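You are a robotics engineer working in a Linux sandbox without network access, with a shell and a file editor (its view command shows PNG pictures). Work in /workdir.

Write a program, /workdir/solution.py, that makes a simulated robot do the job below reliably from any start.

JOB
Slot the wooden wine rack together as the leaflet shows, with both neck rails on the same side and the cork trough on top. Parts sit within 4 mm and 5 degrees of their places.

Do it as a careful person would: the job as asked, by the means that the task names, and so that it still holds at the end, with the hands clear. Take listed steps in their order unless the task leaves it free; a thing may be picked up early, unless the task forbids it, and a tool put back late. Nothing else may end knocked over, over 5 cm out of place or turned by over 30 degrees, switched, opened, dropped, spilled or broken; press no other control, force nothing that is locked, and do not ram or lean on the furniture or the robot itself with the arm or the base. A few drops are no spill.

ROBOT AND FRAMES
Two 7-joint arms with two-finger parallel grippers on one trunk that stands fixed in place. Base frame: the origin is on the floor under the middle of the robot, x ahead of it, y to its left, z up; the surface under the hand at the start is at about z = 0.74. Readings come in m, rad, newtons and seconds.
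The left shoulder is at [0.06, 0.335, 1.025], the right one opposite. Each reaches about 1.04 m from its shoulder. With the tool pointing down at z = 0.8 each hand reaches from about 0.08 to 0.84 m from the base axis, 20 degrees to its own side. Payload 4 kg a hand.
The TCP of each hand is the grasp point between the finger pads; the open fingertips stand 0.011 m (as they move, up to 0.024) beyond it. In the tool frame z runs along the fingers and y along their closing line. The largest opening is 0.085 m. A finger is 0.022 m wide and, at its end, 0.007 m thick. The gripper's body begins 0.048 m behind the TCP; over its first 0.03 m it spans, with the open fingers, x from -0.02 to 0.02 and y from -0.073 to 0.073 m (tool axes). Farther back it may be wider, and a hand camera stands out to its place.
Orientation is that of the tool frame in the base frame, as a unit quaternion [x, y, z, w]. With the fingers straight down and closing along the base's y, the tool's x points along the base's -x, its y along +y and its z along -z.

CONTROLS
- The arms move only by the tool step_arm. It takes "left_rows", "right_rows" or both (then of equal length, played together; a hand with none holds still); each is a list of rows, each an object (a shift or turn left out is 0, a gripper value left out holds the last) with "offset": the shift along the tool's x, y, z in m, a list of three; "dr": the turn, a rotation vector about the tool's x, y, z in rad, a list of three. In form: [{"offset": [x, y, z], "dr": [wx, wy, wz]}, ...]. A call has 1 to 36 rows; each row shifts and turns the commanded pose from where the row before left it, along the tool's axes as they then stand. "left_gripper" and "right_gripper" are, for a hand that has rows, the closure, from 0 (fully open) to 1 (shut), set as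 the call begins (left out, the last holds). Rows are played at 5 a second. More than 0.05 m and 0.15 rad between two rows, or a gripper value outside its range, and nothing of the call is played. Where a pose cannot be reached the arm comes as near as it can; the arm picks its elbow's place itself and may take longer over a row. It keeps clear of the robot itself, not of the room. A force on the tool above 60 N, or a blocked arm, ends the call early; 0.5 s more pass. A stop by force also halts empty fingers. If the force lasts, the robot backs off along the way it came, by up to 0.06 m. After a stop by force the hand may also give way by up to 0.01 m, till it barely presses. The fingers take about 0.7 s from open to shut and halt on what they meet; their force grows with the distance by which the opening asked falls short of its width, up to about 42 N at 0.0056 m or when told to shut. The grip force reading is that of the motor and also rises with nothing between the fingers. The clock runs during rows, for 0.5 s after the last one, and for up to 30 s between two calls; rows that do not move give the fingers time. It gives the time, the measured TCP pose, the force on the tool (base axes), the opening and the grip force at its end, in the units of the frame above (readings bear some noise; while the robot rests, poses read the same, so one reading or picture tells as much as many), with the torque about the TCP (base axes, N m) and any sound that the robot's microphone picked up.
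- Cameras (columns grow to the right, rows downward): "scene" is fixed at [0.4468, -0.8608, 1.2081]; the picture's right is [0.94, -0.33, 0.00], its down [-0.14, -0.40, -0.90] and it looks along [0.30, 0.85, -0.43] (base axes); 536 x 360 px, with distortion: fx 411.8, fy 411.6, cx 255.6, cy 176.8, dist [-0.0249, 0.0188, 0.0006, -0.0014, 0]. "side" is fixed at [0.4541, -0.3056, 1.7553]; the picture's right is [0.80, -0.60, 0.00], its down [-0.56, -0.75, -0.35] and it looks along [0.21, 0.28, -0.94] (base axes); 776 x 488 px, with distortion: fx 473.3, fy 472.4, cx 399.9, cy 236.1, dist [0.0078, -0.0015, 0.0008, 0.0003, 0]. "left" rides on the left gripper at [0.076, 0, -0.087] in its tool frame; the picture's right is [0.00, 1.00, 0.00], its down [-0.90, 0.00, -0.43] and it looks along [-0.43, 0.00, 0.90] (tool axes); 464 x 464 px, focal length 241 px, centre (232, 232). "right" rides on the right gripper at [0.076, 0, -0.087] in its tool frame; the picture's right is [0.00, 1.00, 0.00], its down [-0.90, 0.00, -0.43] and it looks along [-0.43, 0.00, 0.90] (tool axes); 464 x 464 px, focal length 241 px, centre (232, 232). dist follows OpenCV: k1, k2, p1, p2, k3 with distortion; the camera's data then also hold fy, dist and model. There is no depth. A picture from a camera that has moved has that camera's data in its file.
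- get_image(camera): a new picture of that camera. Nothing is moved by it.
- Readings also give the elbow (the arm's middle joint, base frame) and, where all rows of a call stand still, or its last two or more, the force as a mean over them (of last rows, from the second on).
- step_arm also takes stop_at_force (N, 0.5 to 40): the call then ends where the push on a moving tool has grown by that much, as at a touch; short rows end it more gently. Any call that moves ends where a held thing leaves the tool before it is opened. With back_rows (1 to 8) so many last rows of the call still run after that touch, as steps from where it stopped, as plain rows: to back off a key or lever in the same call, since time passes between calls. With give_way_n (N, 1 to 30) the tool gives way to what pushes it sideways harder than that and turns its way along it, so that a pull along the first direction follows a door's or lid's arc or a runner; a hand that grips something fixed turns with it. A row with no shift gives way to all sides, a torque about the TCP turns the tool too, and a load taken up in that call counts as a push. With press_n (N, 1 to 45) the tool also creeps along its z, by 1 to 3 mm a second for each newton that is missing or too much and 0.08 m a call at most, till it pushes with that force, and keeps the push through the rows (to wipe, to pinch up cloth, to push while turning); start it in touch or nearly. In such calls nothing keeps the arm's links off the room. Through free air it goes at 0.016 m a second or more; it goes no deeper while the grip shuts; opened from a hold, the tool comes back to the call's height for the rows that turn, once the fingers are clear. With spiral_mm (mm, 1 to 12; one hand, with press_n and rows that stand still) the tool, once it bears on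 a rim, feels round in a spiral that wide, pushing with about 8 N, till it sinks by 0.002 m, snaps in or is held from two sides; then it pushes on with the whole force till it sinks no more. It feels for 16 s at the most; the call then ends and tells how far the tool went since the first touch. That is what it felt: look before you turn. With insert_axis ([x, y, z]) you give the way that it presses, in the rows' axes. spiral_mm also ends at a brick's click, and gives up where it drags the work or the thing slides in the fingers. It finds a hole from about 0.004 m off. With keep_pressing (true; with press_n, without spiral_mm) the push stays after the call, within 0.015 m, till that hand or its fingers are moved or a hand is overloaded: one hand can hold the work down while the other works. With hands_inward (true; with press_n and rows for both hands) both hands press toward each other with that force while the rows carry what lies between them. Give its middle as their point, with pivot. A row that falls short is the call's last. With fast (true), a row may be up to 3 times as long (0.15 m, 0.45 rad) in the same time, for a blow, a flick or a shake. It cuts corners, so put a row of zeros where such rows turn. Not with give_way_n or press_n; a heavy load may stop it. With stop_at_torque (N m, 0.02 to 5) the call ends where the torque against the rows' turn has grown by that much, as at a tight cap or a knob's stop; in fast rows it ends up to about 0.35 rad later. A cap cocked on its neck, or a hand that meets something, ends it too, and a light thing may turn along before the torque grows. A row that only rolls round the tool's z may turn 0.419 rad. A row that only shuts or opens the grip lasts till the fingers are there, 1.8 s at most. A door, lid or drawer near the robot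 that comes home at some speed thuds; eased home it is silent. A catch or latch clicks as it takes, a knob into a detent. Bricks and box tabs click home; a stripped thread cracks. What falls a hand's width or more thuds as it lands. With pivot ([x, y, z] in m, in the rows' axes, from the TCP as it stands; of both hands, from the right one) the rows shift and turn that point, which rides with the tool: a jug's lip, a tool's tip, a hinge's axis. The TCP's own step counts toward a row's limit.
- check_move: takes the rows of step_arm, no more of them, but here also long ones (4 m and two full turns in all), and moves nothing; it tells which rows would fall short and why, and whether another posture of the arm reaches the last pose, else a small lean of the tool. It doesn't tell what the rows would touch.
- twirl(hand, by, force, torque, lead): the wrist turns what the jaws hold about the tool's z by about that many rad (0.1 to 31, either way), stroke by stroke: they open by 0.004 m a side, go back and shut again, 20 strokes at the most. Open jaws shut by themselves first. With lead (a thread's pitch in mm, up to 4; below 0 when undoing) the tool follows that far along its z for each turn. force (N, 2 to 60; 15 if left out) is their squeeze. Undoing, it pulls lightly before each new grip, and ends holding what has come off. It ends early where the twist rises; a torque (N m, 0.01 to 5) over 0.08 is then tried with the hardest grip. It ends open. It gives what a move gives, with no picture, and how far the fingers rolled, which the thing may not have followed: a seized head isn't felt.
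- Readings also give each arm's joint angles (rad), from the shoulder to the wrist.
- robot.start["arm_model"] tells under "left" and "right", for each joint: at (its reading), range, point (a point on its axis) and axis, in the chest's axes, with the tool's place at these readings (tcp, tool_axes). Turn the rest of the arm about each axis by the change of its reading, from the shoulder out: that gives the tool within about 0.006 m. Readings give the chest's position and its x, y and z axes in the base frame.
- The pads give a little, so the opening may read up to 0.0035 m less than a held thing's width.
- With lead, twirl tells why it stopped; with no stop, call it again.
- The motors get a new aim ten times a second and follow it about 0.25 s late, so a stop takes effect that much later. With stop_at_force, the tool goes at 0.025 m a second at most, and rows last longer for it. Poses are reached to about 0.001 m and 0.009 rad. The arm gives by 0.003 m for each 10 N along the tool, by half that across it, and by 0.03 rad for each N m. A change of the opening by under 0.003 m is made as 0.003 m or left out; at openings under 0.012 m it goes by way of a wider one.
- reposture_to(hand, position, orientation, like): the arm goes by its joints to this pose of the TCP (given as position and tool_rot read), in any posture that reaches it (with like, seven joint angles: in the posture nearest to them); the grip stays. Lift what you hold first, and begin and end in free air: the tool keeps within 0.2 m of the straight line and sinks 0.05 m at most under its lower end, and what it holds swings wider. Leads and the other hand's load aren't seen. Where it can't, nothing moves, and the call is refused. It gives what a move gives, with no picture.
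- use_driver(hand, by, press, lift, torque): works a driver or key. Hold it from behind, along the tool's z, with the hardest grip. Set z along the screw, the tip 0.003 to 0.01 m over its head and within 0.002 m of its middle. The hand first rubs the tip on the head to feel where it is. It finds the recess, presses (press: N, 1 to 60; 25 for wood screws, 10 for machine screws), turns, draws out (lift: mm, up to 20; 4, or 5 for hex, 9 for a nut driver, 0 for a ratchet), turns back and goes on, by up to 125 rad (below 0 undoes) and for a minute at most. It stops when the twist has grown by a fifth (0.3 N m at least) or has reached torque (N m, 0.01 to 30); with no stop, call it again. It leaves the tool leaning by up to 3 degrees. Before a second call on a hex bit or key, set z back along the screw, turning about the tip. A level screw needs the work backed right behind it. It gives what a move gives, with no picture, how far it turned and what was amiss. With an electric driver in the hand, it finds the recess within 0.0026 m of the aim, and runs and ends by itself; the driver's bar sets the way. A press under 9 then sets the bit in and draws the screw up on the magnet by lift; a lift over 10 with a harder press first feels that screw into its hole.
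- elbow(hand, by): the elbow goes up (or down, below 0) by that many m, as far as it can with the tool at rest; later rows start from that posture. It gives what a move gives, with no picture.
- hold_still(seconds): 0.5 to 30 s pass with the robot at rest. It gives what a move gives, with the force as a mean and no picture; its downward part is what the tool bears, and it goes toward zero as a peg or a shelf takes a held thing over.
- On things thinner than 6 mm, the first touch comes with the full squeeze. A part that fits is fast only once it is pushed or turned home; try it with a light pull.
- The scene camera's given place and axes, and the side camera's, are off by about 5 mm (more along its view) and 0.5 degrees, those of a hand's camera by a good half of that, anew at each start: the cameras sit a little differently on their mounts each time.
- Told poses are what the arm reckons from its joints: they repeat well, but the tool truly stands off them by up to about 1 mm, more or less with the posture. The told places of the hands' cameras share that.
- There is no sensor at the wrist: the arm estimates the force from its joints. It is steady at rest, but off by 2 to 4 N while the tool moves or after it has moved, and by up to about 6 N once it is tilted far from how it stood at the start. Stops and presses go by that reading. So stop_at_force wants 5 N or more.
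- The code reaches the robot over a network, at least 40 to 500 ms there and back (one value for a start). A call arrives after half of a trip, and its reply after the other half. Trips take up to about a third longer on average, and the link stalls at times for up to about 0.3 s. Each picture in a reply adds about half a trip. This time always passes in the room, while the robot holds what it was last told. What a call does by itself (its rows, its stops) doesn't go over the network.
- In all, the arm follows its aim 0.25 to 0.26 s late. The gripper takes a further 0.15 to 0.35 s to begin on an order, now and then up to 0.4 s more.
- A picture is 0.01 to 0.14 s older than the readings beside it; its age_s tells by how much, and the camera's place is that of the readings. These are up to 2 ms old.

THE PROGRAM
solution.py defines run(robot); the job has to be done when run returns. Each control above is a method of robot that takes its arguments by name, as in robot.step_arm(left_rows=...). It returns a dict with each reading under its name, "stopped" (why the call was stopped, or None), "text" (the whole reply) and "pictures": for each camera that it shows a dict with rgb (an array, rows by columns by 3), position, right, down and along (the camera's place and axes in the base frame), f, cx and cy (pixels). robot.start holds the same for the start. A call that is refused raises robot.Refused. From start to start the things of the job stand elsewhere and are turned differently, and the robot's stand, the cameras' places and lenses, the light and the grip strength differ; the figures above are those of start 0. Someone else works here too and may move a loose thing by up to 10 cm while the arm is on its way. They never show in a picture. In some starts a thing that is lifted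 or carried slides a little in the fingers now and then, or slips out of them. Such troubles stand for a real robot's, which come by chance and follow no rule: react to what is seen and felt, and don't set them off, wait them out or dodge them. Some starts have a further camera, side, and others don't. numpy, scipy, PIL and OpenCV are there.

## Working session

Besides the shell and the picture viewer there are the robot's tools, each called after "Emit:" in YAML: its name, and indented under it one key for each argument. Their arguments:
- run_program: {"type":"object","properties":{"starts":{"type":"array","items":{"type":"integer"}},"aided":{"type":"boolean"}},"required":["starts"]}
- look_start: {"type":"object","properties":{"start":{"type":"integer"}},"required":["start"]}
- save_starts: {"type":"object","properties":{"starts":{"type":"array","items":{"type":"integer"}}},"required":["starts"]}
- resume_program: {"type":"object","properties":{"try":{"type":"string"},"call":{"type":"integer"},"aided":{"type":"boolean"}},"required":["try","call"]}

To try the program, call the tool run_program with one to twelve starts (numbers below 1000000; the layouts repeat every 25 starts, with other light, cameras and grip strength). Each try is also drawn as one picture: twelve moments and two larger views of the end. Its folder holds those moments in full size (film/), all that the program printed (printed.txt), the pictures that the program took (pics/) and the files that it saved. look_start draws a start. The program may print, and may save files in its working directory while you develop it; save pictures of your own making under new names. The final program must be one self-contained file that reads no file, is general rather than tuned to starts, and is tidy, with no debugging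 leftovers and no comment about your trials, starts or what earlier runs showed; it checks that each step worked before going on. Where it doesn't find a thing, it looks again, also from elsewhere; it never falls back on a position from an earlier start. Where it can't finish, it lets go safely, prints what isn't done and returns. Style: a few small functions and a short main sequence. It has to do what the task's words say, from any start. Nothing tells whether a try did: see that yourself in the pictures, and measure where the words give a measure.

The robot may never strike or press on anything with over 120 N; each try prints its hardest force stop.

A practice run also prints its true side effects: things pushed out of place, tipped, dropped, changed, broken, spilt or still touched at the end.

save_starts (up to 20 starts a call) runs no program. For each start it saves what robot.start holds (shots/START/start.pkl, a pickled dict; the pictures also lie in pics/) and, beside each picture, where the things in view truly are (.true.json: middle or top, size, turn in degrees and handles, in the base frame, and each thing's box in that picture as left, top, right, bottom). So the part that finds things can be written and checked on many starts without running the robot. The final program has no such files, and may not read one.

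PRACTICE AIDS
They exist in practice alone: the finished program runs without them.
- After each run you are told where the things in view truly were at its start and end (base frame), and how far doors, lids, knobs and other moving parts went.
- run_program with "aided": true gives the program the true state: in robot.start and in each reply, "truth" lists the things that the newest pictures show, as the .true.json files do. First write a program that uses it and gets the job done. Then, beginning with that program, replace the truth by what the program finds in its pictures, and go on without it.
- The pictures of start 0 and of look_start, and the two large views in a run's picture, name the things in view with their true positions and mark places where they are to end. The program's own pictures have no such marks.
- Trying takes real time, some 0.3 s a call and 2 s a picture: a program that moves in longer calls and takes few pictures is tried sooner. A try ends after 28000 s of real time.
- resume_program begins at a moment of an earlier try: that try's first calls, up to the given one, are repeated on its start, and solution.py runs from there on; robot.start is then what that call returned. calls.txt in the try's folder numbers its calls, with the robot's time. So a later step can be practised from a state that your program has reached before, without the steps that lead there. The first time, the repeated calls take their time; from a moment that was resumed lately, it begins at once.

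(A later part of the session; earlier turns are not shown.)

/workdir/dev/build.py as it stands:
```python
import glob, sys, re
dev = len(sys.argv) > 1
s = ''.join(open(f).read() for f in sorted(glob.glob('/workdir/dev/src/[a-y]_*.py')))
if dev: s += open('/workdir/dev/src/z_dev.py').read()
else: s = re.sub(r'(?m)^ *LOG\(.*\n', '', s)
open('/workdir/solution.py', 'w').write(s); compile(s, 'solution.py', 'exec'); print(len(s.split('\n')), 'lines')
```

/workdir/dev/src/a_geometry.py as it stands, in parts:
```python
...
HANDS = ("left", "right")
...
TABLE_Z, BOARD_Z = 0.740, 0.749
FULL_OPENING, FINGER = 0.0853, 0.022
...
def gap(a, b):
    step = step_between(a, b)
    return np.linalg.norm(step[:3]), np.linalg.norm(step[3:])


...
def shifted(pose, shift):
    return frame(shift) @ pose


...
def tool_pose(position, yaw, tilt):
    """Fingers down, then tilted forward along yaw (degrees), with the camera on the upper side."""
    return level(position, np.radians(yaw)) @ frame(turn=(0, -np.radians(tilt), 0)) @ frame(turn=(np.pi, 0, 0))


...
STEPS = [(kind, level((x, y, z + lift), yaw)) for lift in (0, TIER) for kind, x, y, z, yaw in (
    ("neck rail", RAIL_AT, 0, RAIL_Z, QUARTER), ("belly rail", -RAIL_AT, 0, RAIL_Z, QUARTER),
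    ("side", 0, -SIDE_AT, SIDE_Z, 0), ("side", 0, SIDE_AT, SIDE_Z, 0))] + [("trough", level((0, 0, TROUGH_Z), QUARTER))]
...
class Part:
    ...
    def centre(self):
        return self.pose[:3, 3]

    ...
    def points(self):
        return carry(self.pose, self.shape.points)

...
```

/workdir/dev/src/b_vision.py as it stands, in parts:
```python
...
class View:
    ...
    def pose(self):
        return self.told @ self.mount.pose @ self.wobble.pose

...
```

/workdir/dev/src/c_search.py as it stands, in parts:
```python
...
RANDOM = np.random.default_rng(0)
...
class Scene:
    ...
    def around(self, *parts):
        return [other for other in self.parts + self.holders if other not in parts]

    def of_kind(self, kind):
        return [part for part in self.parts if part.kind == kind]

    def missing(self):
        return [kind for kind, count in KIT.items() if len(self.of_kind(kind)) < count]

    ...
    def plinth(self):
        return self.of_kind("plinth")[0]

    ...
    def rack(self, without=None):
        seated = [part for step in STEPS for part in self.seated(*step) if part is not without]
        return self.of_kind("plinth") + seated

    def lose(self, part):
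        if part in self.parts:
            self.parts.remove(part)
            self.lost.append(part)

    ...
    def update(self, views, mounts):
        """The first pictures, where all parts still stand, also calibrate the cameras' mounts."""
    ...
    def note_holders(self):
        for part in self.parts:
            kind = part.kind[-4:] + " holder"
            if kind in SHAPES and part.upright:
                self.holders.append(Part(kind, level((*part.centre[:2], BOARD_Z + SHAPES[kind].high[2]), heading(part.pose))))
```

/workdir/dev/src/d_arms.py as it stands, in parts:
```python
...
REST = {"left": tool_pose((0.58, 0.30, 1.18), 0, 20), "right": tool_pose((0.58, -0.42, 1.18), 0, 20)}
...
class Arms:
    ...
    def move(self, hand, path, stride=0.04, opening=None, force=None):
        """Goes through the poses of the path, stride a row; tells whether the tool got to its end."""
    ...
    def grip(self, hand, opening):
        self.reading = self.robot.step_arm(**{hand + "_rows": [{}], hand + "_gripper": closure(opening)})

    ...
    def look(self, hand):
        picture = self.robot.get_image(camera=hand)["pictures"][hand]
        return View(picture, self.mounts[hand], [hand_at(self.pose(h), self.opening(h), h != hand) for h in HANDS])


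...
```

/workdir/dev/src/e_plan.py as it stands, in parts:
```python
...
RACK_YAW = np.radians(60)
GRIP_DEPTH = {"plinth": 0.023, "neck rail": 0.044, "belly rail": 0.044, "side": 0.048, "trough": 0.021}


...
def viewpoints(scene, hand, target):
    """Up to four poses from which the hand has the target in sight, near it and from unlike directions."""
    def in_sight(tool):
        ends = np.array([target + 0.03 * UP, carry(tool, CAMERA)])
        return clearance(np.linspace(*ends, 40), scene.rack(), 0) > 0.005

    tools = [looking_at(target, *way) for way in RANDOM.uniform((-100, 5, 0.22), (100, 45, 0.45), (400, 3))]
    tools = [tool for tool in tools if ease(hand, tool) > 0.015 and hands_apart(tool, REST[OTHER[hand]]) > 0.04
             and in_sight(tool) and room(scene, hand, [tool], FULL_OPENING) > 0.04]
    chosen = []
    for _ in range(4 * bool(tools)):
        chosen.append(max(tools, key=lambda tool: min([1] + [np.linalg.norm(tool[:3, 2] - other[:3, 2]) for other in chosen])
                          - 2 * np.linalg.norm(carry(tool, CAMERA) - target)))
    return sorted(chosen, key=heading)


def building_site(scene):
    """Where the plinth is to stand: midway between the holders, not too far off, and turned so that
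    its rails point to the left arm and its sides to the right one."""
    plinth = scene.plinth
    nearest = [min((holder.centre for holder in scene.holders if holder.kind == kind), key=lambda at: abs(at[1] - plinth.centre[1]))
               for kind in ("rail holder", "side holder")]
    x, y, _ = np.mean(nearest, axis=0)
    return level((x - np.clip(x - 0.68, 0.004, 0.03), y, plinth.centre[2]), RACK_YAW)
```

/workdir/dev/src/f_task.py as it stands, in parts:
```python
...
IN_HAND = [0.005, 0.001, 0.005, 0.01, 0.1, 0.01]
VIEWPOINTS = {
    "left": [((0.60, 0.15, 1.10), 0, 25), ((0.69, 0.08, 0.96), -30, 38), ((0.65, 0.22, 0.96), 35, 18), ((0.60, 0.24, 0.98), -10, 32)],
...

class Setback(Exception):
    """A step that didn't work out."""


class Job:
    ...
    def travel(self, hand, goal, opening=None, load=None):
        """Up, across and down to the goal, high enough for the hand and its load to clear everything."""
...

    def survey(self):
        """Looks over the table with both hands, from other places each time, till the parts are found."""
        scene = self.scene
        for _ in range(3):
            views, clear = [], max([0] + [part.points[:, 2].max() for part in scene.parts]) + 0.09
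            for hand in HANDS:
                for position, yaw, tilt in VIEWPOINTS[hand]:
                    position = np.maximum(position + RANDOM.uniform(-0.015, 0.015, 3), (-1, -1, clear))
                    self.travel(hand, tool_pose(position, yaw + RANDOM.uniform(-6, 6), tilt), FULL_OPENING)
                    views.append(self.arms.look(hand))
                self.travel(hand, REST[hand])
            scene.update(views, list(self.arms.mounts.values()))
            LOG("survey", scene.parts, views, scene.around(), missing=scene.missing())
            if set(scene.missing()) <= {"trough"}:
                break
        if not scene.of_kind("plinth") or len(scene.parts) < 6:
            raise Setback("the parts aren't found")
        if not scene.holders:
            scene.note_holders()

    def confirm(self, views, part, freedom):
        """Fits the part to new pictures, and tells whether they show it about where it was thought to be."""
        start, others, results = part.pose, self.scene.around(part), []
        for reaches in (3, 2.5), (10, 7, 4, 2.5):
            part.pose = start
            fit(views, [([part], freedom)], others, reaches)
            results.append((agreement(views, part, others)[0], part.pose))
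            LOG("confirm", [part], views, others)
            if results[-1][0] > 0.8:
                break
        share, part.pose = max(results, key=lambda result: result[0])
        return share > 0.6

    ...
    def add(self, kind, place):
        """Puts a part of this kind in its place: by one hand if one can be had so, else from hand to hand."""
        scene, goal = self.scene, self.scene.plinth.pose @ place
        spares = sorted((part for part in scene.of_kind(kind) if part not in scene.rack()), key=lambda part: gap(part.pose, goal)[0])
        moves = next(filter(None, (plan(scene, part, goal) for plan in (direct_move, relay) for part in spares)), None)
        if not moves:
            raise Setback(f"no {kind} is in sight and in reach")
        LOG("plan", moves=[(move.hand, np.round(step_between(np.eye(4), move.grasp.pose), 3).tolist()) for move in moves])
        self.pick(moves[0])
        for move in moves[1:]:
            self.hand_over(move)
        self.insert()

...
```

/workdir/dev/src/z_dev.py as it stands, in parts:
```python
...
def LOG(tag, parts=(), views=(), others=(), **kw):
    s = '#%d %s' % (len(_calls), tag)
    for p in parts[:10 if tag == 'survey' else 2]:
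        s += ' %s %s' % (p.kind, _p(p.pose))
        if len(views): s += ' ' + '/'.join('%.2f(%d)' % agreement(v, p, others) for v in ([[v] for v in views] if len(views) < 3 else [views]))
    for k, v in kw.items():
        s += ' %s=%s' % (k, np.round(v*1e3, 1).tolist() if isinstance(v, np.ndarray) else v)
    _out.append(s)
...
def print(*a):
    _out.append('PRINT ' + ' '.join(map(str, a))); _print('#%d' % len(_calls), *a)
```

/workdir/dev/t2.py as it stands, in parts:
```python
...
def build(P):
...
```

```bash
cd /workdir; python3 - <<'EOF'
s=open('dev/src/e_plan.py').read()
s=s.replace("(-100, 5, 0.22), (100, 45, 0.45)","(-100, 5, 0.25), (100, 45, 0.45)")
s=s.replace('''def building_site(scene):''','''def close_looks(scene, hand):
    """Viewpoints round the last places of the lost parts on this hand's side, or else round the rack."""
    side = 1 if hand == "left" else -1
    targets = [np.r_[part.centre[:2], BOARD_Z + 0.03] for part in scene.lost[-2:]] or [scene.rack()[-1].centre]
    return [tool for target in targets if side * (target[1] - scene.plinth.centre[1]) > -0.12 for tool in viewpoints(scene, hand, target)]


def overview(scene, hand):
    """Viewpoints over this hand's half of the table, a little different each time."""
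    clear = max([0] + [part.points[:, 2].max() for part in scene.parts + scene.lost]) + 0.09
    return [tool_pose(np.maximum(position + RANDOM.uniform(-0.015, 0.015, 3), (-1, -1, clear)), yaw + RANDOM.uniform(-6, 6), tilt)
            for position, yaw, tilt in OVERVIEW[hand]]


def building_site(scene):''')
t=open('dev/src/f_task.py').read()
a=t.index('VIEWPOINTS = {'); b=t.index('\n\n\nclass Setback')
table=t[a:b].replace('VIEWPOINTS','OVERVIEW')
t=t[:a].rstrip('\n')+t[b:]
s=s.replace('''"trough": 0.021}\n''','''"trough": 0.021}\n'''+table+'\n')
open('dev/src/e_plan.py','w').write(s)
a=t.index('    def survey(self):'); b=t.index('    def confirm')
t=t[:a]+'''    def survey(self):
        """Looks for the missing parts: closely where they were last seen, then all over the table."""
        scene = self.scene
        for plan in close_looks if scene.holders and scene.rack() else overview, overview, overview:
            views = []
            for hand in HANDS:
                for tool in plan(scene, hand) + [REST[hand]]:
                    with suppress(Setback):
                        self.travel(hand, tool, FULL_OPENING)
                    views.append(self.arms.look(hand))
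            scene.update(views, list(self.arms.mounts.values()))
            LOG("survey", scene.parts, views, scene.around(), missing=scene.missing())
            if scene.missing() in ([], ["trough"] * (len(scene.rack()) < len(STEPS))):
                break
        if not scene.rack() or len(scene.parts) < 6:
            raise Setback("the parts aren't found")
        if not scene.holders:
            scene.note_holders()

'''+t[b:]
t=t.replace('''        scene, goal = self.scene, self.scene.plinth.pose @ place
        spares =''','''        scene = self.scene
        if kind == "trough":  # It stood half hidden behind the sides.
            for part in scene.of_kind(kind):
                scene.lose(part)
            self.survey()
        goal = scene.plinth.pose @ place
        spares =''')
open('dev/src/f_task.py','w').write(t)
EOF
grep -n "OVERVIEW" -A3 dev/src/e_plan.py | head; sed -n 1,12p dev/src/f_task.py
```

```text
9:OVERVIEW = {
10-    "left": [((0.60, 0.15, 1.10), 0, 25), ((0.69, 0.08, 0.96), -30, 38), ((0.65, 0.22, 0.96), 35, 18), ((0.60, 0.24, 0.98), -10, 32)],
11-    "right": [((0.60, -0.30, 1.10), 0, 25), ((0.66, -0.36, 0.98), -45, 25), ((0.66, -0.26, 0.98), 60, 45), ((0.62, -0.22, 0.98), 10, 33)],
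12-}
--
185:            for position, yaw, tilt in OVERVIEW[hand]]
186-
187-
188-def building_site(scene):


# ------------------------------------------------------------------ the job

IN_HAND = [0.005, 0.001, 0.005, 0.01, 0.1, 0.01]


class Setback(Exception):
    """A step that didn't work out."""


class Job:
```

```bash
cd /workdir; cat >> dev/src/z_dev.py <<'EOF'
_travel, _dice = Job.travel, []
def _travel_and_drop(self, hand, goal, opening=None, load=None):
    if not _dice: _dice.append(np.random.default_rng(int(abs(self.arms.robot.start['left_position'][0]*1e5+time.time())) % 10**6))
    if load and INJECT and len(_dice) < 5 and gap(self.origin, self.arms.pose(hand) @ self.held)[0] < 0.005 and self.move.grasp.width < 0.055 and _dice[0].random() < INJECT:
        _dice.append(1); h = _dice[0].uniform(0.06, 0.11)
        self.arms.move(hand, [shifted(self.arms.aims[hand], (0, _dice[0].normal(0, 0.004), h))], 0.03)
        self.arms.grip(hand, self.move.grasp.width + 0.02); self.arms.grip(hand, 0)
        raise Setback('injected drop of the %s from %.0f mm' % (load.kind, h*1e3))
    _travel(self, hand, goal, opening, load)
Job.travel = _travel_and_drop
INJECT = 0
EOF
python3 - <<'EOF'
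s=open('/workdir/dev/build.py').read()
s=s.replace("if dev: s += open('/workdir/dev/src/z_dev.py').read()","if dev: s += open('/workdir/dev/src/z_dev.py').read() + 'INJECT = %s\\n' % (sys.argv + ['0'])[2]")
open('/workdir/dev/build.py','w').write(s)
EOF
python3 dev/build.py dev 0.35
```

```text
1262 lines
```

Emit:
run_program:
  starts: [18,20]

```text
start 18: the program ran to its end; ended at 1960 s after 922 calls; force stops 0; side effects: none; picture: runs/013_start18/film.png
truly, at the start (base frame, m): rack plinth middle [0.717, -0.078, 0.766], turned -90.0 degrees; neck rail middle [0.686, 0.096, 0.779], turned 0.0 degrees; belly rail middle [0.685, 0.216, 0.779], turned 0.0 degrees; rack side middle [0.688, -0.249, 0.805], turned 0.0 degrees; rack side middle [0.688, -0.297, 0.805], turned 0.0 degrees; neck rail middle [0.686, 0.156, 0.779], turned 0.0 degrees; belly rail middle [0.685, 0.276, 0.779], turned 0.0 degrees; rack side middle [0.688, -0.345, 0.805], turned 0.0 degrees; rack side middle [0.688, -0.393, 0.805], turned 0.0 degrees; cork trough middle [0.688, -0.45, 0.761], turned 0.0 degrees; blue work board middle [0.697, -0.078, 0.752], turned -90.0 degrees
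truly, at the end (base frame, m): rack plinth middle [0.679, -0.077, 0.766], turned -30.0 degrees; neck rail middle [0.721, -0.003, 0.913], turned -30.0 degrees; belly rail middle [0.636, -0.151, 0.789], turned -30.0 degrees; rack side middle [0.765, -0.126, 0.975], turned 60.0 degrees; rack side middle [0.592, -0.026, 0.975], turned 60.0 degrees; neck rail middle [0.721, -0.004, 0.789], turned -30.0 degrees; belly rail middle [0.636, -0.15, 0.913], turned -30.0 degrees; rack side middle [0.765, -0.127, 0.851], turned 60.0 degrees; rack side middle [0.592, -0.027, 0.851], turned 60.0 degrees; cork trough middle [0.678, -0.076, 1.035], turned -30.0 degrees; door lever middle [0.339, 0.572, 1.021], turned to -0.0 degrees (shut 0.0, open 40.0)
truly, parts that move: door lever turns from 0 (shut) to 40 (open) degrees: -0 at the start, -0 to -0 on the way, -0 at the end
#84 Setback: the neck rail doesn't go in
#180 Setback: injected drop of the side from 67 mm
#266 Setback: the left hand didn't get there (stopped in row 2 (left hand): the arm was blocked; the commanded pose is now the measured one)
#387 Setback: the left hand didn't get there (stopped in row 5 (left hand): the held thing left the tool; the commanded pose is now the measured one)
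#613 Setback: injected drop of the trough from 90 mm
#669 Setback: the right hand didn't get there (out of reach)
#731 Setback: injected drop of the trough from 84 mm
#790 Setback: injected drop of the trough from 105 mm
#845 Setback: the right hand didn't get there (out of reach)
#922 The rack is together.
#922 real 2304 cpu 349

start 20: the program ran to its end; ended at 1137 s after 657 calls; force stops 0; side effects: none; picture: runs/013_start20/film.png
truly, at the start (base frame, m): rack plinth middle [0.738, -0.071, 0.766], turned -94.0 degrees; neck rail middle [0.674, 0.133, 0.779], turned -2.0 degrees; belly rail middle [0.678, 0.253, 0.779], turned -2.0 degrees; rack side middle [0.66, -0.211, 0.805], turned -2.0 degrees; rack side middle [0.658, -0.259, 0.805], turned -2.0 degrees; neck rail middle [0.676, 0.193, 0.779], turned -2.0 degrees; belly rail middle [0.681, 0.313, 0.779], turned -2.0 degrees; rack side middle [0.656, -0.307, 0.805], turned -2.0 degrees; rack side middle [0.654, -0.355, 0.805], turned -2.0 degrees; cork trough middle [0.652, -0.412, 0.761], turned -2.0 degrees; blue work board middle [0.677, -0.042, 0.752], turned -92.0 degrees
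truly, at the end (base frame, m): rack plinth middle [0.664, -0.04, 0.766], turned -30.0 degrees; neck rail middle [0.706, 0.034, 0.913], turned -30.0 degrees; belly rail middle [0.621, -0.113, 0.789], turned -30.0 degrees; rack side middle [0.75, -0.09, 0.851], turned 60.0 degrees; rack side middle [0.577, 0.011, 0.851], turned 60.0 degrees; neck rail middle [0.706, 0.034, 0.789], turned -30.0 degrees; belly rail middle [0.621, -0.113, 0.913], turned -30.0 degrees; rack side middle [0.751, -0.09, 0.975], turned 60.0 degrees; rack side middle [0.578, 0.011, 0.975], turned 60.0 degrees; cork trough middle [0.665, -0.04, 1.035], turned -30.0 degrees; door lever middle [0.339, 0.622, 1.021], turned to -0.0 degrees (shut 0.0, open 40.0)
truly, parts that move: door lever turns from 0 (shut) to 40 (open) degrees: -0 at the start, -0 to -0 on the way, -0 at the end
#56 Setback: injected drop of the neck rail from 71 mm
#159 Setback: the left hand didn't get there (stopped in row 5 (left hand): the arm was blocked (upper arm on something outside); the commanded pose is now the measured one)
#324 Setback: injected drop of the side from 93 mm
#413 Setback: the fingers didn't get hold of the side
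#467 Setback: injected drop of the side from 60 mm
#497 Setback: the right hand didn't get there (out of reach)
#657 The rack is together.
#657 real 1352 cpu 282
```

```bash
cd /workdir; cat > dev/sum.py <<'EOF'
import sys,re
for n in sys.argv[1:]:
    print('==',n)
    for l in open(f'/workdir/runs/{n}/log.txt'):
        if l.startswith('PRINT'): print('   ',l.strip()[6:150])
        elif re.match(r'#\d+ survey',l):
            odd=[f'{k} [{a}|{b}] {c}' for k,a,b,c in re.findall(r'(plinth|side|neck rail|belly rail|trough) \[([^|]*)\|([^\]]*)\] (\S+)',l) if max(abs(float(x)) for x in b.split()[1:])>3 or float(c[:4])<0.7]
            print(l.split()[0],'survey',*odd,l[l.index('missing'):].strip())
        elif re.match(r'#\d+ plan',l) and l.count("('")>1: print(l.strip().replace('0.','.'))
        elif re.match(r'#\d+ seated',l): print(l.split()[0],'seated',l.split()[2],l[l.index('off='):].strip())
EOF
python3 dev/sum.py 013_start18 013_start20
```

```text
== 013_start18
#30 survey missing=[]
    Setback: the neck rail doesn't go in
#121 survey neck rail [841.1 104.4 757.9|2.0 5.2 87.1] 0.85(1424) missing=[]
#144 seated neck off=[-0.4, 0.1, 0.1, 8.8, -0.2, 0.3]
#163 seated belly off=[0.1, -0.1, -0.0, 10.0, -1.7, -3.8]
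    Setback: injected drop of the side from 67 mm
#209 survey neck rail [841.6 105.3 758.3|2.0 5.3 87.9] 0.75(412) side [687.5 -269.0 812.9|0.1 0.0 23.9] 0.93(1237) side [687.0 -298.7 805.6|0.2 0.1 -175.6] 0.84(1148) missing=[]
#231 seated side off=[0.0, -0.8, 0.4, -5.4, -3.2, -2.3]
#253 seated side off=[-0.5, -0.1, 0.4, -4.5, -4.3, 3.0]
#253 plan moves=[('left', [-.08, .018, .0, 1.532, .41, .41]), ('right', [.096, .0, -.017, 1.571, .0, -2.721]), ('left', [.0, -.0, .013, -.0, -2.705, -.0])]
    Setback: the left hand didn't get there (stopped in row 2 (left hand): the arm was blocked; the commanded pose is now the measured one)
#307 survey side [687.2 -270.5 812.9|0.2 0.2 25.1] 0.94(332) side [684.2 -301.3 810.7|0.8 3.2 -173.9] 0.92(266) neck rail [786.4 58.8 762.0|151.6 -5.0 -87.3] 0.87(3415) missing=[]
#307 plan moves=[('left', [.0, -.011, .0, .516, -1.927, -1.927]), ('right', [-.096, -.0, -.017, .0, 1.047, .0]), ('left', [-.003, .0, .017, 3.035, -.0, .813])]
#379 seated neck off=[0.5, 0.1, 0.8, 5.3, 4.2, 0.4]
    Setback: the left hand didn't get there (stopped in row 5 (left hand): the held thing left the tool; the commanded pose is now the measured one)
#410 survey side [688.6 -269.7 810.5|-0.6 -2.2 25.3] 0.89(236) side [684.7 -301.4 808.1|0.8 2.8 -173.9] 0.85(242) missing=[]
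#432 seated belly off=[-0.0, -0.3, 0.4, 6.2, 1.2, 2.5]
#432 plan moves=[('right', [-.065, .007, .066, 1.584, -1.584, .914]), ('left', [.087, -.0, .047, -.0, -2.443, -.0]), ('right', [-.005, .0, .034, 2.996, -.0, .945])]
#504 seated side off=[-0.8, 0.1, -0.7, -0.4, 1.1, -0.6]
#504 plan moves=[('right', [.082, .0, -.048, -.0, .349, .0]), ('left', [.096, -.0, .043, -.0, -2.094, -.0]), ('right', [-.0, .0, .035, 3.067, -.0, .68])]
#579 seated side off=[-1.0, -0.2, -0.1, 0.5, -3.2, 1.0]
#601 survey missing=[]
    Setback: injected drop of the trough from 90 mm
#641 survey missing=[]
#659 survey missing=[]
    Setback: the right hand didn't get there (out of reach)
#700 survey missing=[]
#719 survey missing=[]
    Setback: injected drop of the trough from 84 mm
#760 survey missing=[]
#778 survey missing=[]
    Setback: injected drop of the trough from 105 mm
#818 survey missing=[]
#835 survey missing=[]
    Setback: the right hand didn't get there (out of reach)
#875 survey missing=[]
#894 survey missing=[]
#916 seated trough off=[-0.5, -0.4, 0.7, 2.9, 4.2, -4.6]
    The rack is together.
== 013_start20
#30 survey trough [652.2 -412.8 762.1|-2.3 0.0 0.0] 0.69(1840) missing=[]
    Setback: injected drop of the neck rail from 71 mm
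#84 survey trough [652.2 -412.7 762.3|-2.2 0.0 0.0] 0.68(544) neck rail [674.2 156.9 767.5|177.9 0.1 90.3] 0.93(1384) missing=[]
#107 seated neck off=[-0.2, 0.3, 0.3, 9.0, 1.0, 1.9]
#126 seated belly off=[-0.2, -0.1, 0.4, 6.2, -1.2, -2.1]
#151 seated side off=[-0.4, 0.2, 0.6, -4.3, -4.2, 4.2]
    Setback: the left hand didn't get there (stopped in row 5 (left hand): the arm was blocked (upper arm on something outside); the commanded pose 
#193 survey neck rail [674.4 157.4 770.4|177.6 -0.9 91.8] 0.87(312) missing=[]
#217 seated side off=[0.0, 0.1, 0.9, -2.7, -4.5, 3.8]
#217 plan moves=[('left', [-.011, .015, .0, .0, 2.221, -2.221]), ('right', [-.096, .0, .017, 2.721, -.0, 1.571]), ('left', [.003, -.0, .013, -.0, -2.618, -.0])]
#291 seated neck off=[0.7, 0.8, 0.1, -12.4, -1.9, -0.7]
#311 seated belly off=[-0.2, -0.6, 0.7, 10.3, -0.0, -3.1]
    Setback: injected drop of the side from 93 mm
#351 survey side [654.5 -330.2 813.6|177.7 0.0 -25.2] 0.75(1645) missing=['side']
#380 survey side [654.4 -330.7 813.2|177.7 0.1 -25.2] 0.88(1585) missing=['side']
#408 survey side [654.4 -330.7 813.2|177.7 0.1 -25.1] 0.88(1556) missing=['side']
    Setback: the fingers didn't get hold of the side
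#456 survey missing=[]
    Setback: injected drop of the side from 60 mm
#495 survey side [654.8 -330.2 813.6|-2.3 -0.2 25.2] 0.91(1164) side [654.2 -360.1 806.6|177.8 0.1 -5.6] 0.88(1272) missing=[]
#495 plan moves=[('right', [-.065, .013, .065, 1.584, -1.584, .914]), ('left', [.096, -.0, .043, -.0, -2.094, -.0]), ('right', [-.005, .0, .034, 2.996, -.0, .945])]
    Setback: the right hand didn't get there (out of reach)
#506 survey trough [653.0 -413.1 762.1|-2.3 -0.1 0.1] 0.00(0)/0.68(544) side [655.3 -330.3 812.3|-2.2 -0.1 25.3] 0.00(0)/0.86(207) side [654.7 -359.7 805.3|177.7 0.2 -6.4] 0.00(0)/0.87(284) missing=[]
#506 plan moves=[('right', [-.065, .007, .066, 1.584, 1.584, -.914]), ('left', [.082, .0, -.048, -.0, .349, .0]), ('right', [-.007, .0, .034, 2.952, -.0, 1.074])]
#581 seated side off=[0.1, 0.6, 0.7, -5.6, -6.3, 1.4]
#603 seated side off=[-0.0, -0.1, 1.0, 2.8, 5.5, 2.2]
#629 survey missing=[]
#651 seated trough off=[1.1, -0.3, 1.1, 2.8, 1.1, -1.9]
    The rack is together.
```

```bash
cd /workdir; awk '/^#30 survey/{f=1} f{print} /#121 survey/{exit}' runs/013_start18/log.txt | sed -n 2,70p | cut -c1-230
```

```text
  31 t87 step l n13 [685.8 21.2 848.7|0.1 -25.0 180.0] F[-1.0, 0.6, 0.5] o85.3 g0 e[0.31, 0.13, 1.3] j[0.1, 0.6, -0.6]
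  32 t89 step l n1 [685.8 21.6 849.1|0.1 -25.0 180.0] F[-1.1, 0.6, 0.6] o23.6 g0 e[0.31, 0.14, 1.3] j[0.1, 0.6, -0.6]
#33 confirm plinth [715.8 -78.4 765.7|0.3 -0.0 -0.2] 0.94(330)
  34 t91 step l n3 [695.4 21.6 826.8|0.1 -25.0 180.0] F[-1.1, 1.7, -0.2] o23.6 g0 e[0.33, 0.13, 1.28] j[0.1, 0.6, -0.6]
  35 t94 step l n11 [714.7 21.6 785.9|0.1 -25.0 180.0] F[-1.0, 1.4, 0.9] o23.6 g0 e[0.35, 0.12, 1.25] j[0.1, 0.6, -0.6]
  36 t96 step l n1 [714.5 21.5 786.1|0.6 -25.1 180.0] F[-2.2, 1.9, 2.2] o12.1 g40 e[0.35, 0.12, 1.25] j[0.1, 0.6, -0.6]
  37 t104 step l n36 [598.1 -19.8 788.2|54.8 -24.8 -179.8] F[0.2, 1.6, -2.9] o12.1 g40 e[0.27, 0.01, 1.2] j[-0.1, 1.1, -1.6]
  38 t105 step l n4 [593.2 -27.9 787.9|60.7 -25.1 -179.9] F[0.5, 0.9, -3.3] o12.1 g40 e[0.27, 0.0, 1.18] j[-0.2, 1.2, -1.7]
  39 t107 step l n3 [593.8 -27.6 786.1|60.8 -24.9 179.8] F[-0.6, 1.6, 2.7] o12.1 g40 e[0.27, 0.0, 1.18] j[-0.2, 1.2, -1.7]
  40 t108 step l n1 [593.5 -27.5 786.1|60.9 -25.0 179.8] F[0.3, 1.4, 0.1] o24.5 g0 e[0.27, 0.0, 1.18] j[-0.2, 1.2, -1.7]
  41 t110 step l n5 [579.8 -52.9 848.0|60.5 -25.0 -179.7] F[0.5, 1.2, 2.0] o24.5 g0 e[0.26, 0.01, 1.2] j[-0.1, 1.4, -1.7]
  42 t112 step l n3 [579.3 -52.8 898.5|60.5 -24.9 -179.8] F[1.8, 0.7, -0.4] o24.5 g0 e[0.26, 0.02, 1.22] j[-0.1, 1.5, -1.7]
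#43 confirm plinth [680.0 -74.1 764.9|60.8 -0.0 0.0] 0.96(693)
#43 plan moves=[('left', [0.002, 0.0, 0.013, 3.094, -0.0, 0.546])]
  44 t115 step l n5 [621.2 22.0 877.6|29.9 -22.5 -179.2] F[0.3, 1.5, 0.2] o24.5 g0 e[0.26, 0.08, 1.29] j[-0.0, 1.0, -1.1]
  45 t117 step l n5 [663.8 96.2 856.7|0.2 -20.0 180.0] F[0.3, 1.2, 0.9] o24.5 g0 e[0.31, 0.18, 1.33] j[-0.0, 0.6, -0.4]
#46 confirm neck rail [685.2 96.6 779.4|0.3 0.1 0.1] 0.94(187)
  47 t119 step l n3 [671.9 96.4 833.7|0.4 -20.0 179.9] F[0.5, 1.6, 1.3] o24.5 g0 e[0.33, 0.17, 1.31] j[-0.0, 0.6, -0.4]
  48 t122 step l n10 [687.1 96.2 791.7|0.4 -20.0 179.9] F[-0.5, 0.5, 1.1] o24.5 g0 e[0.35, 0.17, 1.28] j[-0.0, 0.6, -0.4]
  49 t124 step l n1 [687.1 96.1 792.0|0.4 -20.0 179.9] F[-1.3, 0.7, 1.6] o12.1 g40 e[0.35, 0.17, 1.28] j[-0.0, 0.6, -0.4]
  50 t125 step r n5 [596.6 -335.0 1082.4|18.9 -27.6 -176.9] F[-0.7, -0.1, -0.4] o85.3 g0 e[0.18, -0.3, 1.43] j[-0.6, 1.0, 0.8]
  51 t127 step r n5 [613.1 -250.3 985.8|38.3 -36.3 -176.3] F[-0.1, -0.9, 1.4] o85.3 g0 e[0.23, -0.31, 1.41] j[-1.0, 0.8, 1.5]
  52 t129 step r n5 [629.0 -164.0 889.0|61.0 -44.0 179.9] F[-0.4, -1.8, 0.3] o85.3 g0 e[0.32, -0.32, 1.35] j[-1.3, 0.8, 2.1]
  53 t132 step l n10 [722.7 -1.3 845.9|-28.9 -20.1 179.5] F[-0.8, 0.9, 0.0] o12.1 g40 e[0.38, 0.19, 1.26] j[0.0, 0.8, 0.0]
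#55 measure neck rail [721.5 -0.9 833.2|-29.1 0.1 0.3] 0.90(114)/0.93(334) plinth [680.9 -75.1 765.7|60.7 -0.0 0.0] 0.76(427)/0.89(620) held=[0.7, -0.6, -0.2, 10.9, 2.1, 0.0]
  56 t135 step l n5 [723.7 -1.4 829.4|-29.2 -20.2 179.3] F[1.2, 0.5, -0.5] o12.1 g16 e[0.38, 0.19, 1.25] j[0.0, 0.8, 0.1]
#58 measure neck rail [721.8 -1.0 789.7|-29.2 0.3 0.4] 0.97(135)/0.92(316) plinth [680.7 -75.2 766.1|60.7 -0.0 0.1] 0.75(365)/0.74(621) held=[-0.7, -0.4, -27.0, 5.1, 3.4, 5.1]
#58 above off=[-0.5, -0.1, 0.6, 7.1, 3.5, 1.3]
  59 t145 step l n27 [724.6 -1.4 841.6|-29.2 -20.3 179.2] F[-1.1, 1.2, 1.1] o12.1 g40 e[0.38, 0.19, 1.26] j[0.0, 0.8, 0.1]stopped in row 26 (left hand): the force on the tool changed by as much as was asked; the commanded pose now
#61 measure neck rail [722.5 -0.6 789.5|-29.3 0.2 -179.0] 0.94(129)/0.82(319) plinth [680.6 -75.0 766.1|60.7 -0.0 0.1] 0.78(409)/0.76(620) held=[-0.4, 0.3, -12.4, -3130.5, 2.4, 1.4]
#61 down off=[0.1, 0.4, 0.4, -3125.0, -1.2, 2.3]
  62 t151 step l n5 [724.6 -1.5 880.6|-29.2 -20.4 179.2] F[-0.2, 1.3, -0.6] o12.1 g40 e[0.37, 0.2, 1.27] j[0.0, 0.9, 0.1]
  63 t159 step l n36 [723.7 -1.9 860.6|-40.7 -17.3 -146.2] F[0.4, 1.3, -0.4] o12.1 g40 e[0.31, 0.06, 1.24] j[0.4, 0.9, -0.3]
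  64 t167 step l n36 [724.2 -2.5 847.2|-46.6 -11.3 -121.6] F[0.9, 2.9, 0.2] o12.1 g40 e[0.27, -0.01, 1.15] j[0.6, 1.0, -0.5]
#66 measure neck rail [747.9 39.7 816.6|-30.7 -1.3 -121.7] 0.87(143)/0.29(14) plinth [680.3 -75.6 766.1|60.6 -0.0 0.1] 0.89(161)/0.77(204) held=[2.0, -0.5, 5.1, -1.3, 31.7, -1.5]
#66 above off=[2.3, 48.6, 27.5, -2124.4, 8.7, -39.9]
  67 t177 step l n36 [723.6 -1.8 846.4|-46.9 -10.8 -121.2] F[1.8, 3.6, 0.2] o12.1 g40 e[0.3, 0.02, 1.16] j[0.9, 1.1, -0.6]
#69 measure neck rail [748.2 41.3 815.4|-31.5 -1.4 -121.2] 0.83(143)/0.08(13) plinth [680.1 -75.6 766.0|60.6 -0.0 0.1] 0.90(161)/0.79(199) held=[0.3, 0.2, 1.3, -1.2, 12.6, -0.9]
#69 down off=[1.8, 50.3, 26.4, -2115.6, 22.4, -49.9]
  70 t180 step l n5 [724.0 -1.8 886.2|-46.9 -10.8 -121.2] F[1.4, 1.8, -0.7] o12.1 g40 e[0.3, 0.02, 1.19] j[0.9, 1.2, -0.5]
  71 t188 step l n36 [723.8 -2.4 880.3|-47.9 -8.9 -115.3] F[2.2, 0.3, -0.3] o12.1 g39 e[0.29, 0.01, 1.16] j[0.9, 1.2, -0.6]
#73 measure neck rail [750.3 43.0 854.9|-30.4 -0.5 -115.1] 0.82(146)/0.24(17) plinth [680.4 -75.6 766.0|60.6 0.0 0.1] 0.94(152)/0.74(247) held=[0.5, -0.1, -0.1, 0.8, -25.1, 2.6]
#73 above off=[2.4, 52.6, 65.9, -2009.2, 10.3, -21.1]
  74 t197 step l n36 [723.8 -2.4 880.3|-47.9 -8.9 -115.3] F[2.2, 0.5, -0.5] o12.1 g40 e[0.29, 0.01, 1.16] j[0.9, 1.2, -0.6]
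#76 measure neck rail [750.6 43.3 854.7|-30.5 -0.5 -115.1] 0.77(146)/0.24(17) plinth [680.3 -75.6 766.0|60.6 0.0 0.1] 0.96(152)/0.75(247) held=[0.2, 0.0, 0.5, 1.3, 2.4, 0.4]
#76 down off=[2.7, 53.1, 65.6, -2007.9, 12.0, -23.2]
  77 t200 step l n5 [724.0 -1.9 919.4|-47.9 -8.9 -115.3] F[1.4, 1.2, 0.3] o12.1 g40 e[0.29, 0.02, 1.18] j[0.9, 1.2, -0.5]
  78 t208 step l n36 [723.6 -1.9 911.5|-48.7 -7.1 -109.4] F[1.8, 2.4, 0.8] o12.1 g40 e[0.29, -0.0, 1.16] j[1.0, 1.3, -0.5]
#80 measure neck rail [750.1 44.4 892.2|-30.0 -0.3 -109.0] 0.79(140)/0.00(0) plinth [680.2 -75.5 765.9|60.6 0.0 0.1] 0.89(82)/0.65(312) held=[-0.6, 0.2, -2.1, -1.9, -10.4, 1.5]
#80 above off=[1.8, 53.7, 103.3, -1902.2, 5.1, -14.1]
  81 t217 step l n36 [723.6 -1.8 911.5|-48.7 -7.1 -109.4] F[1.8, 2.4, 0.7] o12.1 g40 e[0.29, -0.0, 1.16] j[1.0, 1.3, -0.5]
#83 measure neck rail [750.5 44.8 892.0|-30.2 -0.3 -109.1] 0.86(141)/0.00(0) plinth [680.3 -75.5 765.8|60.7 0.0 0.1] 0.90(82)/0.65(313) held=[0.2, 0.1, 0.5, -2.3, 3.5, 0.2]
#83 down off=[2.0, 54.2, 103.2, -1904.3, 8.0, -17.9]
  84 t219 step l n5 [723.4 -1.9 950.5|-48.7 -7.2 -109.4] F[2.8, 2.4, 0.4] o12.1 g40 e[0.28, 0.01, 1.18] j[1.0, 1.3, -0.5]
PRINT Setback: the neck rail doesn't go in
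  85 t225 step l n14 [713.4 27.6 1186.2|-43.2 7.2 -85.8] F[2.0, 3.0, 0.4] o12.1 g40 e[0.27, 0.01, 1.21] j[1.2, 1.5, -0.0]
  86 t227 step l n6 [704.0 58.6 1186.2|-32.2 18.3 -59.9] F[3.1, 2.1, -0.7] o12.1 g40 e[0.26, -0.01, 1.16] j[1.4, 1.5, -0.1]
  87 t229 step l n6 [695.3 89.6 1186.6|-16.4 22.7 -31.0] F[5.0, 1.9, -1.2] o12.1 g40 e[0.29, -0.02, 1.11] j[1.7, 1.6, -0.2]
  88 t232 step l n21 [682.0 113.1 1078.2|-1.1 18.7 -2.3] F[4.2, 2.8, -1.6] o12.1 g40 e[0.33, 0.02, 0.95] j[1.7, 1.8, -0.3]the left wrist leant on something, up to 46 N hardest press of base, trunk or arm so far: 42 N stops so far:
  89 t234 step l n36 [679.0 113.9 1080.1|-0.7 17.3 -2.5] F[4.0, 2.9, -1.4] o12.1 g40 e[0.33, 0.02, 0.95] j[1.7, 1.8, -0.3]the left forearm leant on something, up to 86 N hardest press of base, trunk or arm so far: 85 N stops so fa
  90 t235 step l n1 [680.2 114.2 1079.7|-0.9 17.6 -2.3] F[3.5, 3.0, 0.2] o23.9 g0 e[0.33, 0.02, 0.95] j[1.7, 1.8, -0.3]the left forearm leant on something, up to 18 N hardest press of base, trunk or arm so far: 85 N stops so far: 
  91 t236 step l n5 [671.9 118.0 1081.6|-0.5 15.9 -3.0] F[4.5, 3.6, 0.0] o23.9 g0 e[0.33, 0.02, 0.95] j[1.7, 1.8, -0.3]the left forearm leant on something, up to 55 N heard: thud hardest press of base, trunk or arm so far: 85 N st
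  92 t240 step l n8 [657.2 148.1 1184.8|-9.3 13.3 -33.3] F[3.6, 2.3, 0.2] o23.9 g0 e[0.3, -0.01, 1.09] j[1.5, 1.7, -0.3]the left forearm leant on something, up to 8 N hardest press of base, trunk or arm so far: 85 N stops so far: 
  93 t241 step l n5 [641.8 178.7 1186.4|-15.5 6.3 -62.5] F[5.2, 0.8, 1.2] o23.9 g0 e[0.28, -0.0, 1.17] j[1.2, 1.7, -0.3]hardest press of base, trunk or arm so far: 85 N stops so far: 3
  94 t243 step l n5 [626.8 208.9 1186.3|-17.8 -2.0 -90.8] F[3.5, 2.8, 0.6] o23.9 g0 e[0.26, 0.04, 1.26] j[1.0, 1.7, -0.3]hardest press of base, trunk or arm so far: 85 N stops so far: 3
  95 t245 step l n5 [611.3 240.0 1185.9|-15.7 -10.8 -119.5] F[2.1, 1.9, 0.5] o23.9 g0 e[0.23, 0.13, 1.35] j[0.7, 1.6, -0.3]hardest press of base, trunk or arm so far: 85 N stops so far: 3
  96 t247 step l n5 [595.5 269.3 1186.0|-9.0 -17.5 -148.7] F[0.8, 1.9, 0.8] o23.9 g0 e[0.2, 0.22, 1.41] j[0.4, 1.5, -0.2]hardest press of base, trunk or arm so far: 85 N stops so far: 3
  97 t249 step l n6 [580.3 300.0 1179.4|0.2 -20.0 179.7] F[-0.1, 0.7, 0.7] o23.9 g0 e[0.16, 0.3, 1.43] j[-0.1, 1.3, 0.0]hardest press of base, trunk or arm so far: 85 N stops so far: 3
  98 t250 repo l n0 [580.4 299.7 1180.7|0.2 -20.0 179.7] F[-0.3, 0.7, 0.6] o23.9 g0 e[0.16, 0.31, 1.43] j[-0.1, 1.3, -0.0]hardest press of base, trunk or arm so far: 85 N stops so far: 3
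```

```bash
cd /workdir; awk '/^#151 seated/{f=1} f{print} /#193 survey/{exit}' runs/013_start20/log.txt | head -16 | cut -c1-260; echo; awk '/^#253 plan/{f=1} f{print} /#307 survey/{exit}' runs/013_start18/log.txt | head -28 | cut -c1-260
```

```text
#151 seated side [750.2 -90.3 852.5|60.3 -0.1 -0.3] 0.92(223)/0.92(370) plinth [663.9 -40.3 766.9|60.0 0.1 -0.0] 0.93(310)/0.95(488) off=[-0.4, 0.2, 0.6, -4.3, -4.2, 4.2]
#151 plan moves=[('right', [0.007, 0.0, 0.038, 3.13, -0.0, 0.274])]
  152 t265 step r n6 [695.4 -183.9 959.0|28.5 -14.8 -178.7] F[-1.2, 0.4, 0.0] o24.4 g0 e[0.32, -0.18, 1.32] j[-0.7, 1.2, 0.7]
  153 t267 step r n8 [652.1 -259.7 912.8|-1.9 -10.1 179.7] F[-0.8, 1.0, 0.2] o24.4 g0 e[0.31, -0.16, 1.31] j[-0.7, 1.1, 0.3]
#154 confirm side [658.0 -259.5 806.9|-2.2 0.1 -0.0] 0.93(223)
  155 t268 step r n3 [656.6 -259.5 889.2|-2.4 -9.6 -179.9] F[-1.2, 0.3, 1.3] o24.1 g0 e[0.33, -0.16, 1.3] j[-0.7, 1.1, 0.3]
  156 t271 step r n11 [664.1 -259.6 844.4|-2.4 -9.6 180.0] F[-0.1, 0.8, 1.2] o24.1 g0 e[0.34, -0.16, 1.28] j[-0.8, 1.0, 0.4]
  157 t272 step r n1 [664.7 -259.7 844.8|-2.3 -10.1 179.9] F[0.0, 1.1, 0.9] o11.9 g41 e[0.34, -0.16, 1.28] j[-0.8, 1.0, 0.4]
  158 t274 step l n5 [523.6 57.4 953.3|-35.0 -44.1 -179.7] F[0.3, -0.2, -1.6] o85.1 g0 e[0.19, 0.3, 1.42] j[0.1, -0.1, -0.0]
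  159 t277 step l n5 [487.1 141.3 953.8|-57.9 -42.9 -178.5] F[-1.5, 0.1, -1.3] o85.1 g0 e[0.22, 0.52, 1.36] j[0.7, 0.2, 0.2]the left upper arm leant on something, up to 62 N hardest press of base, trunk or arm so far: 55 N stops so far: 1 stopped in row 5 (lef
PRINT Setback: the left hand didn't get there (stopped in row 5 (left hand): the arm was blocked (upper arm on something outside); the commanded pose is now the measured one)
  160 t279 step r n5 [665.2 -233.8 873.8|-1.9 -10.6 179.7] F[-0.2, 0.3, -0.5] o11.9 g42 e[0.33, -0.15, 1.29] j[-0.7, 1.0, 0.3]hardest press of base, trunk or arm so far: 55 N stops so far: 1
  161 t281 step r n11 [665.8 -234.3 844.6|-1.9 -10.3 179.8] F[-1.8, 0.9, 1.8] o11.9 g42 e[0.34, -0.14, 1.28] j[-0.8, 1.0, 0.3]hardest press of base, trunk or arm so far: 55 N stops so far: 1 stopped in row 10 (right hand): the force on the tool changed by as m
  162 t282 step r n1 [665.7 -234.4 844.6|-1.9 -10.3 179.8] F[-1.2, 1.0, 0.4] o24.1 g0 e[0.34, -0.14, 1.28] j[-0.8, 1.0, 0.3]hardest press of base, trunk or arm so far: 55 N stops so far: 1
  163 t284 step r n5 [653.1 -233.9 913.7|-1.9 -10.3 179.8] F[1.0, -0.3, -0.9] o24.1 g0 e[0.31, -0.15, 1.31] j[-0.7, 1.1, 0.3]hardest press of base, trunk or arm so far: 55 N stops so far: 1
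  164 t286 step l n6 [533.0 220.9 1067.2|-27.0 -31.6 177.1] F[-1.2, -0.2, -2.1] o85.1 g0 e[0.14, 0.46, 1.42] j[0.4, 0.7, -0.0]hardest press of base, trunk or arm so far: 55 N stops so far: 1

#253 plan moves=[('left', [-0.08, 0.018, 0.0, 1.532, 0.41, 0.41]), ('right', [0.096, 0.0, -0.017, 1.571, 0.0, -2.721]), ('left', [0.0, -0.0, 0.013, -0.0, -2.705, -0.0])]
  254 t577 step r n7 [581.0 -233.4 1065.8|30.6 -20.1 -180.0] F[0.5, 0.0, -0.3] o23.9 g0 e[0.19, -0.33, 1.43] j[-0.1, 1.0, 0.5]hardest press of base, trunk or arm so far: 85 N stops so far: 3
  255 t579 step r n7 [580.2 -420.0 1180.4|0.0 -20.0 180.0] F[-0.6, 0.8, -0.3] o24.5 g0 e[0.17, -0.35, 1.43] j[-0.1, 1.4, 0.2]hardest press of base, trunk or arm so far: 85 N stops so far: 3
  256 t583 step l n13 [734.3 105.0 847.4|3.3 -24.5 177.8] F[-0.1, 2.5, 1.4] o85.3 g0 e[0.39, 0.27, 1.28] j[-2.4, -0.7, 2.2]hardest press of base, trunk or arm so far: 85 N stops so far: 3
  257 t584 step l n1 [734.3 104.9 847.4|3.3 -24.5 177.8] F[0.0, 2.4, 1.5] o72.5 g0 e[0.39, 0.27, 1.28] j[-2.4, -0.7, 2.2]hardest press of base, trunk or arm so far: 85 N stops so far: 3
#258 confirm neck rail [840.9 104.7 758.7|2.0 5.1 87.7] 0.92(262)
  259 t586 step l n3 [744.1 103.9 824.0|3.5 -24.9 177.6] F[0.2, 1.4, 1.0] o72.5 g0 e[0.39, 0.26, 1.27] j[-2.4, -0.7, 2.2]hardest press of base, trunk or arm so far: 85 N stops so far: 3
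  260 t589 step l n10 [763.2 103.5 783.6|3.5 -25.0 177.5] F[0.5, 1.1, 0.9] o72.5 g0 e[0.42, 0.26, 1.24] j[-2.4, -0.6, 2.2]hardest press of base, trunk or arm so far: 85 N stops so far: 3
  261 t591 step l n1 [763.2 103.4 784.1|3.5 -24.9 177.6] F[1.3, 0.6, 3.0] o60.1 g39 e[0.42, 0.26, 1.24] j[-2.4, -0.6, 2.2]hardest press of base, trunk or arm so far: 85 N stops so far: 3
  262 t592 step r n2 [579.8 -419.9 1180.6|0.0 -20.0 180.0] F[0.4, 0.5, -0.2] o24.5 g0 e[0.17, -0.35, 1.43] j[-0.1, 1.4, 0.2]hardest press of base, trunk or arm so far: 85 N stops so far: 3
  263 t595 step l n8 [736.3 112.4 896.7|-28.3 -31.4 -174.1] F[2.7, 2.0, -0.7] o60.1 g39 e[0.37, 0.33, 1.31] j[-2.3, -0.5, 2.7]hardest press of base, trunk or arm so far: 85 N stops so far: 3
  264 t597 step l n7 [711.3 124.3 980.8|-62.0 -33.5 -161.7] F[3.5, 1.2, -1.2] o60.1 g40 e[0.37, 0.48, 1.27] j[-1.9, -0.8, 3.0]hardest press of base, trunk or arm so far: 85 N stops so far: 3
  265 t598 elbo l n0 [711.0 124.2 980.7|-62.0 -33.6 -161.7] F[3.0, 1.6, -0.8] o60.1 g40 e[0.37, 0.48, 1.27] j[-1.9, -0.8, 3.0]left hand out of reach, approached as far as the arm can: row 1 hardest press of base, trunk or arm so far: 85 N stops so far: 3
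  266 t599 step l n7 [709.4 122.8 990.0|-64.7 -33.4 -159.8] F[1.9, 1.6, -0.2] o60.5 g39 e[0.39, 0.5, 1.22] j[-1.7, -1.0, 3.0]left hand out of reach, approached as far as the arm can: row 1 (row 1: joint 7 at its end (1 is at the shoulder); short by 0.005 m and
PRINT Setback: the left hand didn't get there (stopped in row 2 (left hand): the arm was blocked; the commanded pose is now the measured one)
  267 t602 step l n6 [705.3 100.6 988.8|-60.5 -36.0 -162.0] F[2.1, 3.2, 0.8] o60.5 g40 e[0.4, 0.49, 1.22] j[-1.6, -1.0, 2.9]the left upper arm leant on something, up to 60 N hardest press of base, trunk or arm so far: 85 N stops so far: 5 stopped in row 3 (lef
  268 t610 step l n36 [710.6 101.5 873.2|-59.3 -37.1 -160.0] F[1.4, 1.7, -0.7] o60.8 g40 e[0.41, 0.48, 1.2] j[-1.3, -0.8, 2.5]the left upper arm leant on something, up to 60 N hardest press of base, trunk or arm so far: 85 N stops so far: 6 stopped in row 34 (
  269 t612 step l n1 [711.0 102.2 873.5|-59.4 -37.3 -160.0] F[0.9, 3.4, 0.8] o71.6 g0 e[0.41, 0.48, 1.2] j[-1.3, -0.8, 2.5]heard: thud hardest press of base, trunk or arm so far: 85 N stops so far: 6
  270 t614 step l n5 [667.6 110.5 918.6|-60.2 -37.5 -160.2] F[-0.1, 1.1, 0.4] o71.9 g0 e[0.38, 0.49, 1.24] j[-1.4, -0.8, 2.5]the left upper arm leant on something, up to 35 N hardest press of base, trunk or arm so far: 85 N stops so far: 7 stopped in row 5 (le
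  271 t615 step l n6 [659.2 120.1 969.2|-54.3 -36.9 -163.3] F[0.4, 0.9, 0.3] o71.9 g0 e[0.36, 0.49, 1.27] j[-1.6, -0.8, 2.6]the left upper arm leant on something, up to 81 N hardest press of base, trunk or arm so far: 85 N stops so far: 8 stopped in row 4 (lef
  272 t624 repo l n0 [579.7 300.6 1180.4|-0.2 -19.9 179.8] F[0.2, 1.1, 0.2] o71.9 g0 e[0.16, 0.31, 1.43] j[-0.1, 1.3, -0.0]the left upper arm leant on something, up to 6 N hardest press of base, trunk or arm so far: 85 N stops so far: 8
  273 t625 step r n2 [579.8 -419.8 1180.6|0.0 -20.0 180.0] F[0.6, -0.3, 0.7] o24.5 g0 e[0.17, -0.35, 1.43] j[-0.1, 1.4, 0.2]hardest press of base, trunk or arm so far: 85 N stops so far: 8
  274 t626 repo r n0 [579.9 -419.7 1179.6|0.0 -20.0 180.0] F[0.1, -0.4, -0.2] o23.9 g0 e[0.17, -0.34, 1.43] j[-0.2, 1.4, 0.3]hardest press of base, trunk or arm so far: 85 N stops so far: 8
  275 t629 step l n5 [631.1 266.1 1084.3|-25.1 -23.7 178.3] F[1.5, 1.4, -0.5] o71.9 g0 e[0.21, 0.32, 1.42] j[-0.3, 1.1, 0.6]hardest press of base, trunk or arm so far: 85 N stops so far: 8
  276 t631 step l n5 [682.4 233.1 988.9|-50.7 -27.9 177.8] F[-0.9, 1.5, 0.5] o71.9 g0 e[0.3, 0.35, 1.37] j[-0.4, 1.0, 1.1]hardest press of base, trunk or arm so far: 85 N stops so far: 8
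  277 t632 step l n5 [733.1 198.9 893.6|-77.4 -31.3 -179.7] F[0.7, 0.2, -0.3] o71.9 g0 e[0.4, 0.38, 1.26] j[-0.4, 1.1, 1.5]hardest press of base, trunk or arm so far: 85 N stops so far: 8
  278 t634 step l n1 [733.0 198.9 894.1|-77.4 -31.3 -179.7] F[0.6, 0.3, -0.1] o84.9 g0 e[0.4, 0.38, 1.26] j[-0.4, 1.1, 1.5]hardest press of base, trunk or arm so far: 85 N stops so far: 8
  280 t636 step l n5 [671.7 156.4 896.0|-50.0 -27.7 -179.9] F[-0.5, 1.7, -0.5] o84.9 g0 e[0.33, 0.31, 1.35] j[-0.5, 0.6, 1.1]hardest press of base, trunk or arm so far: 85 N stops so far: 8
```

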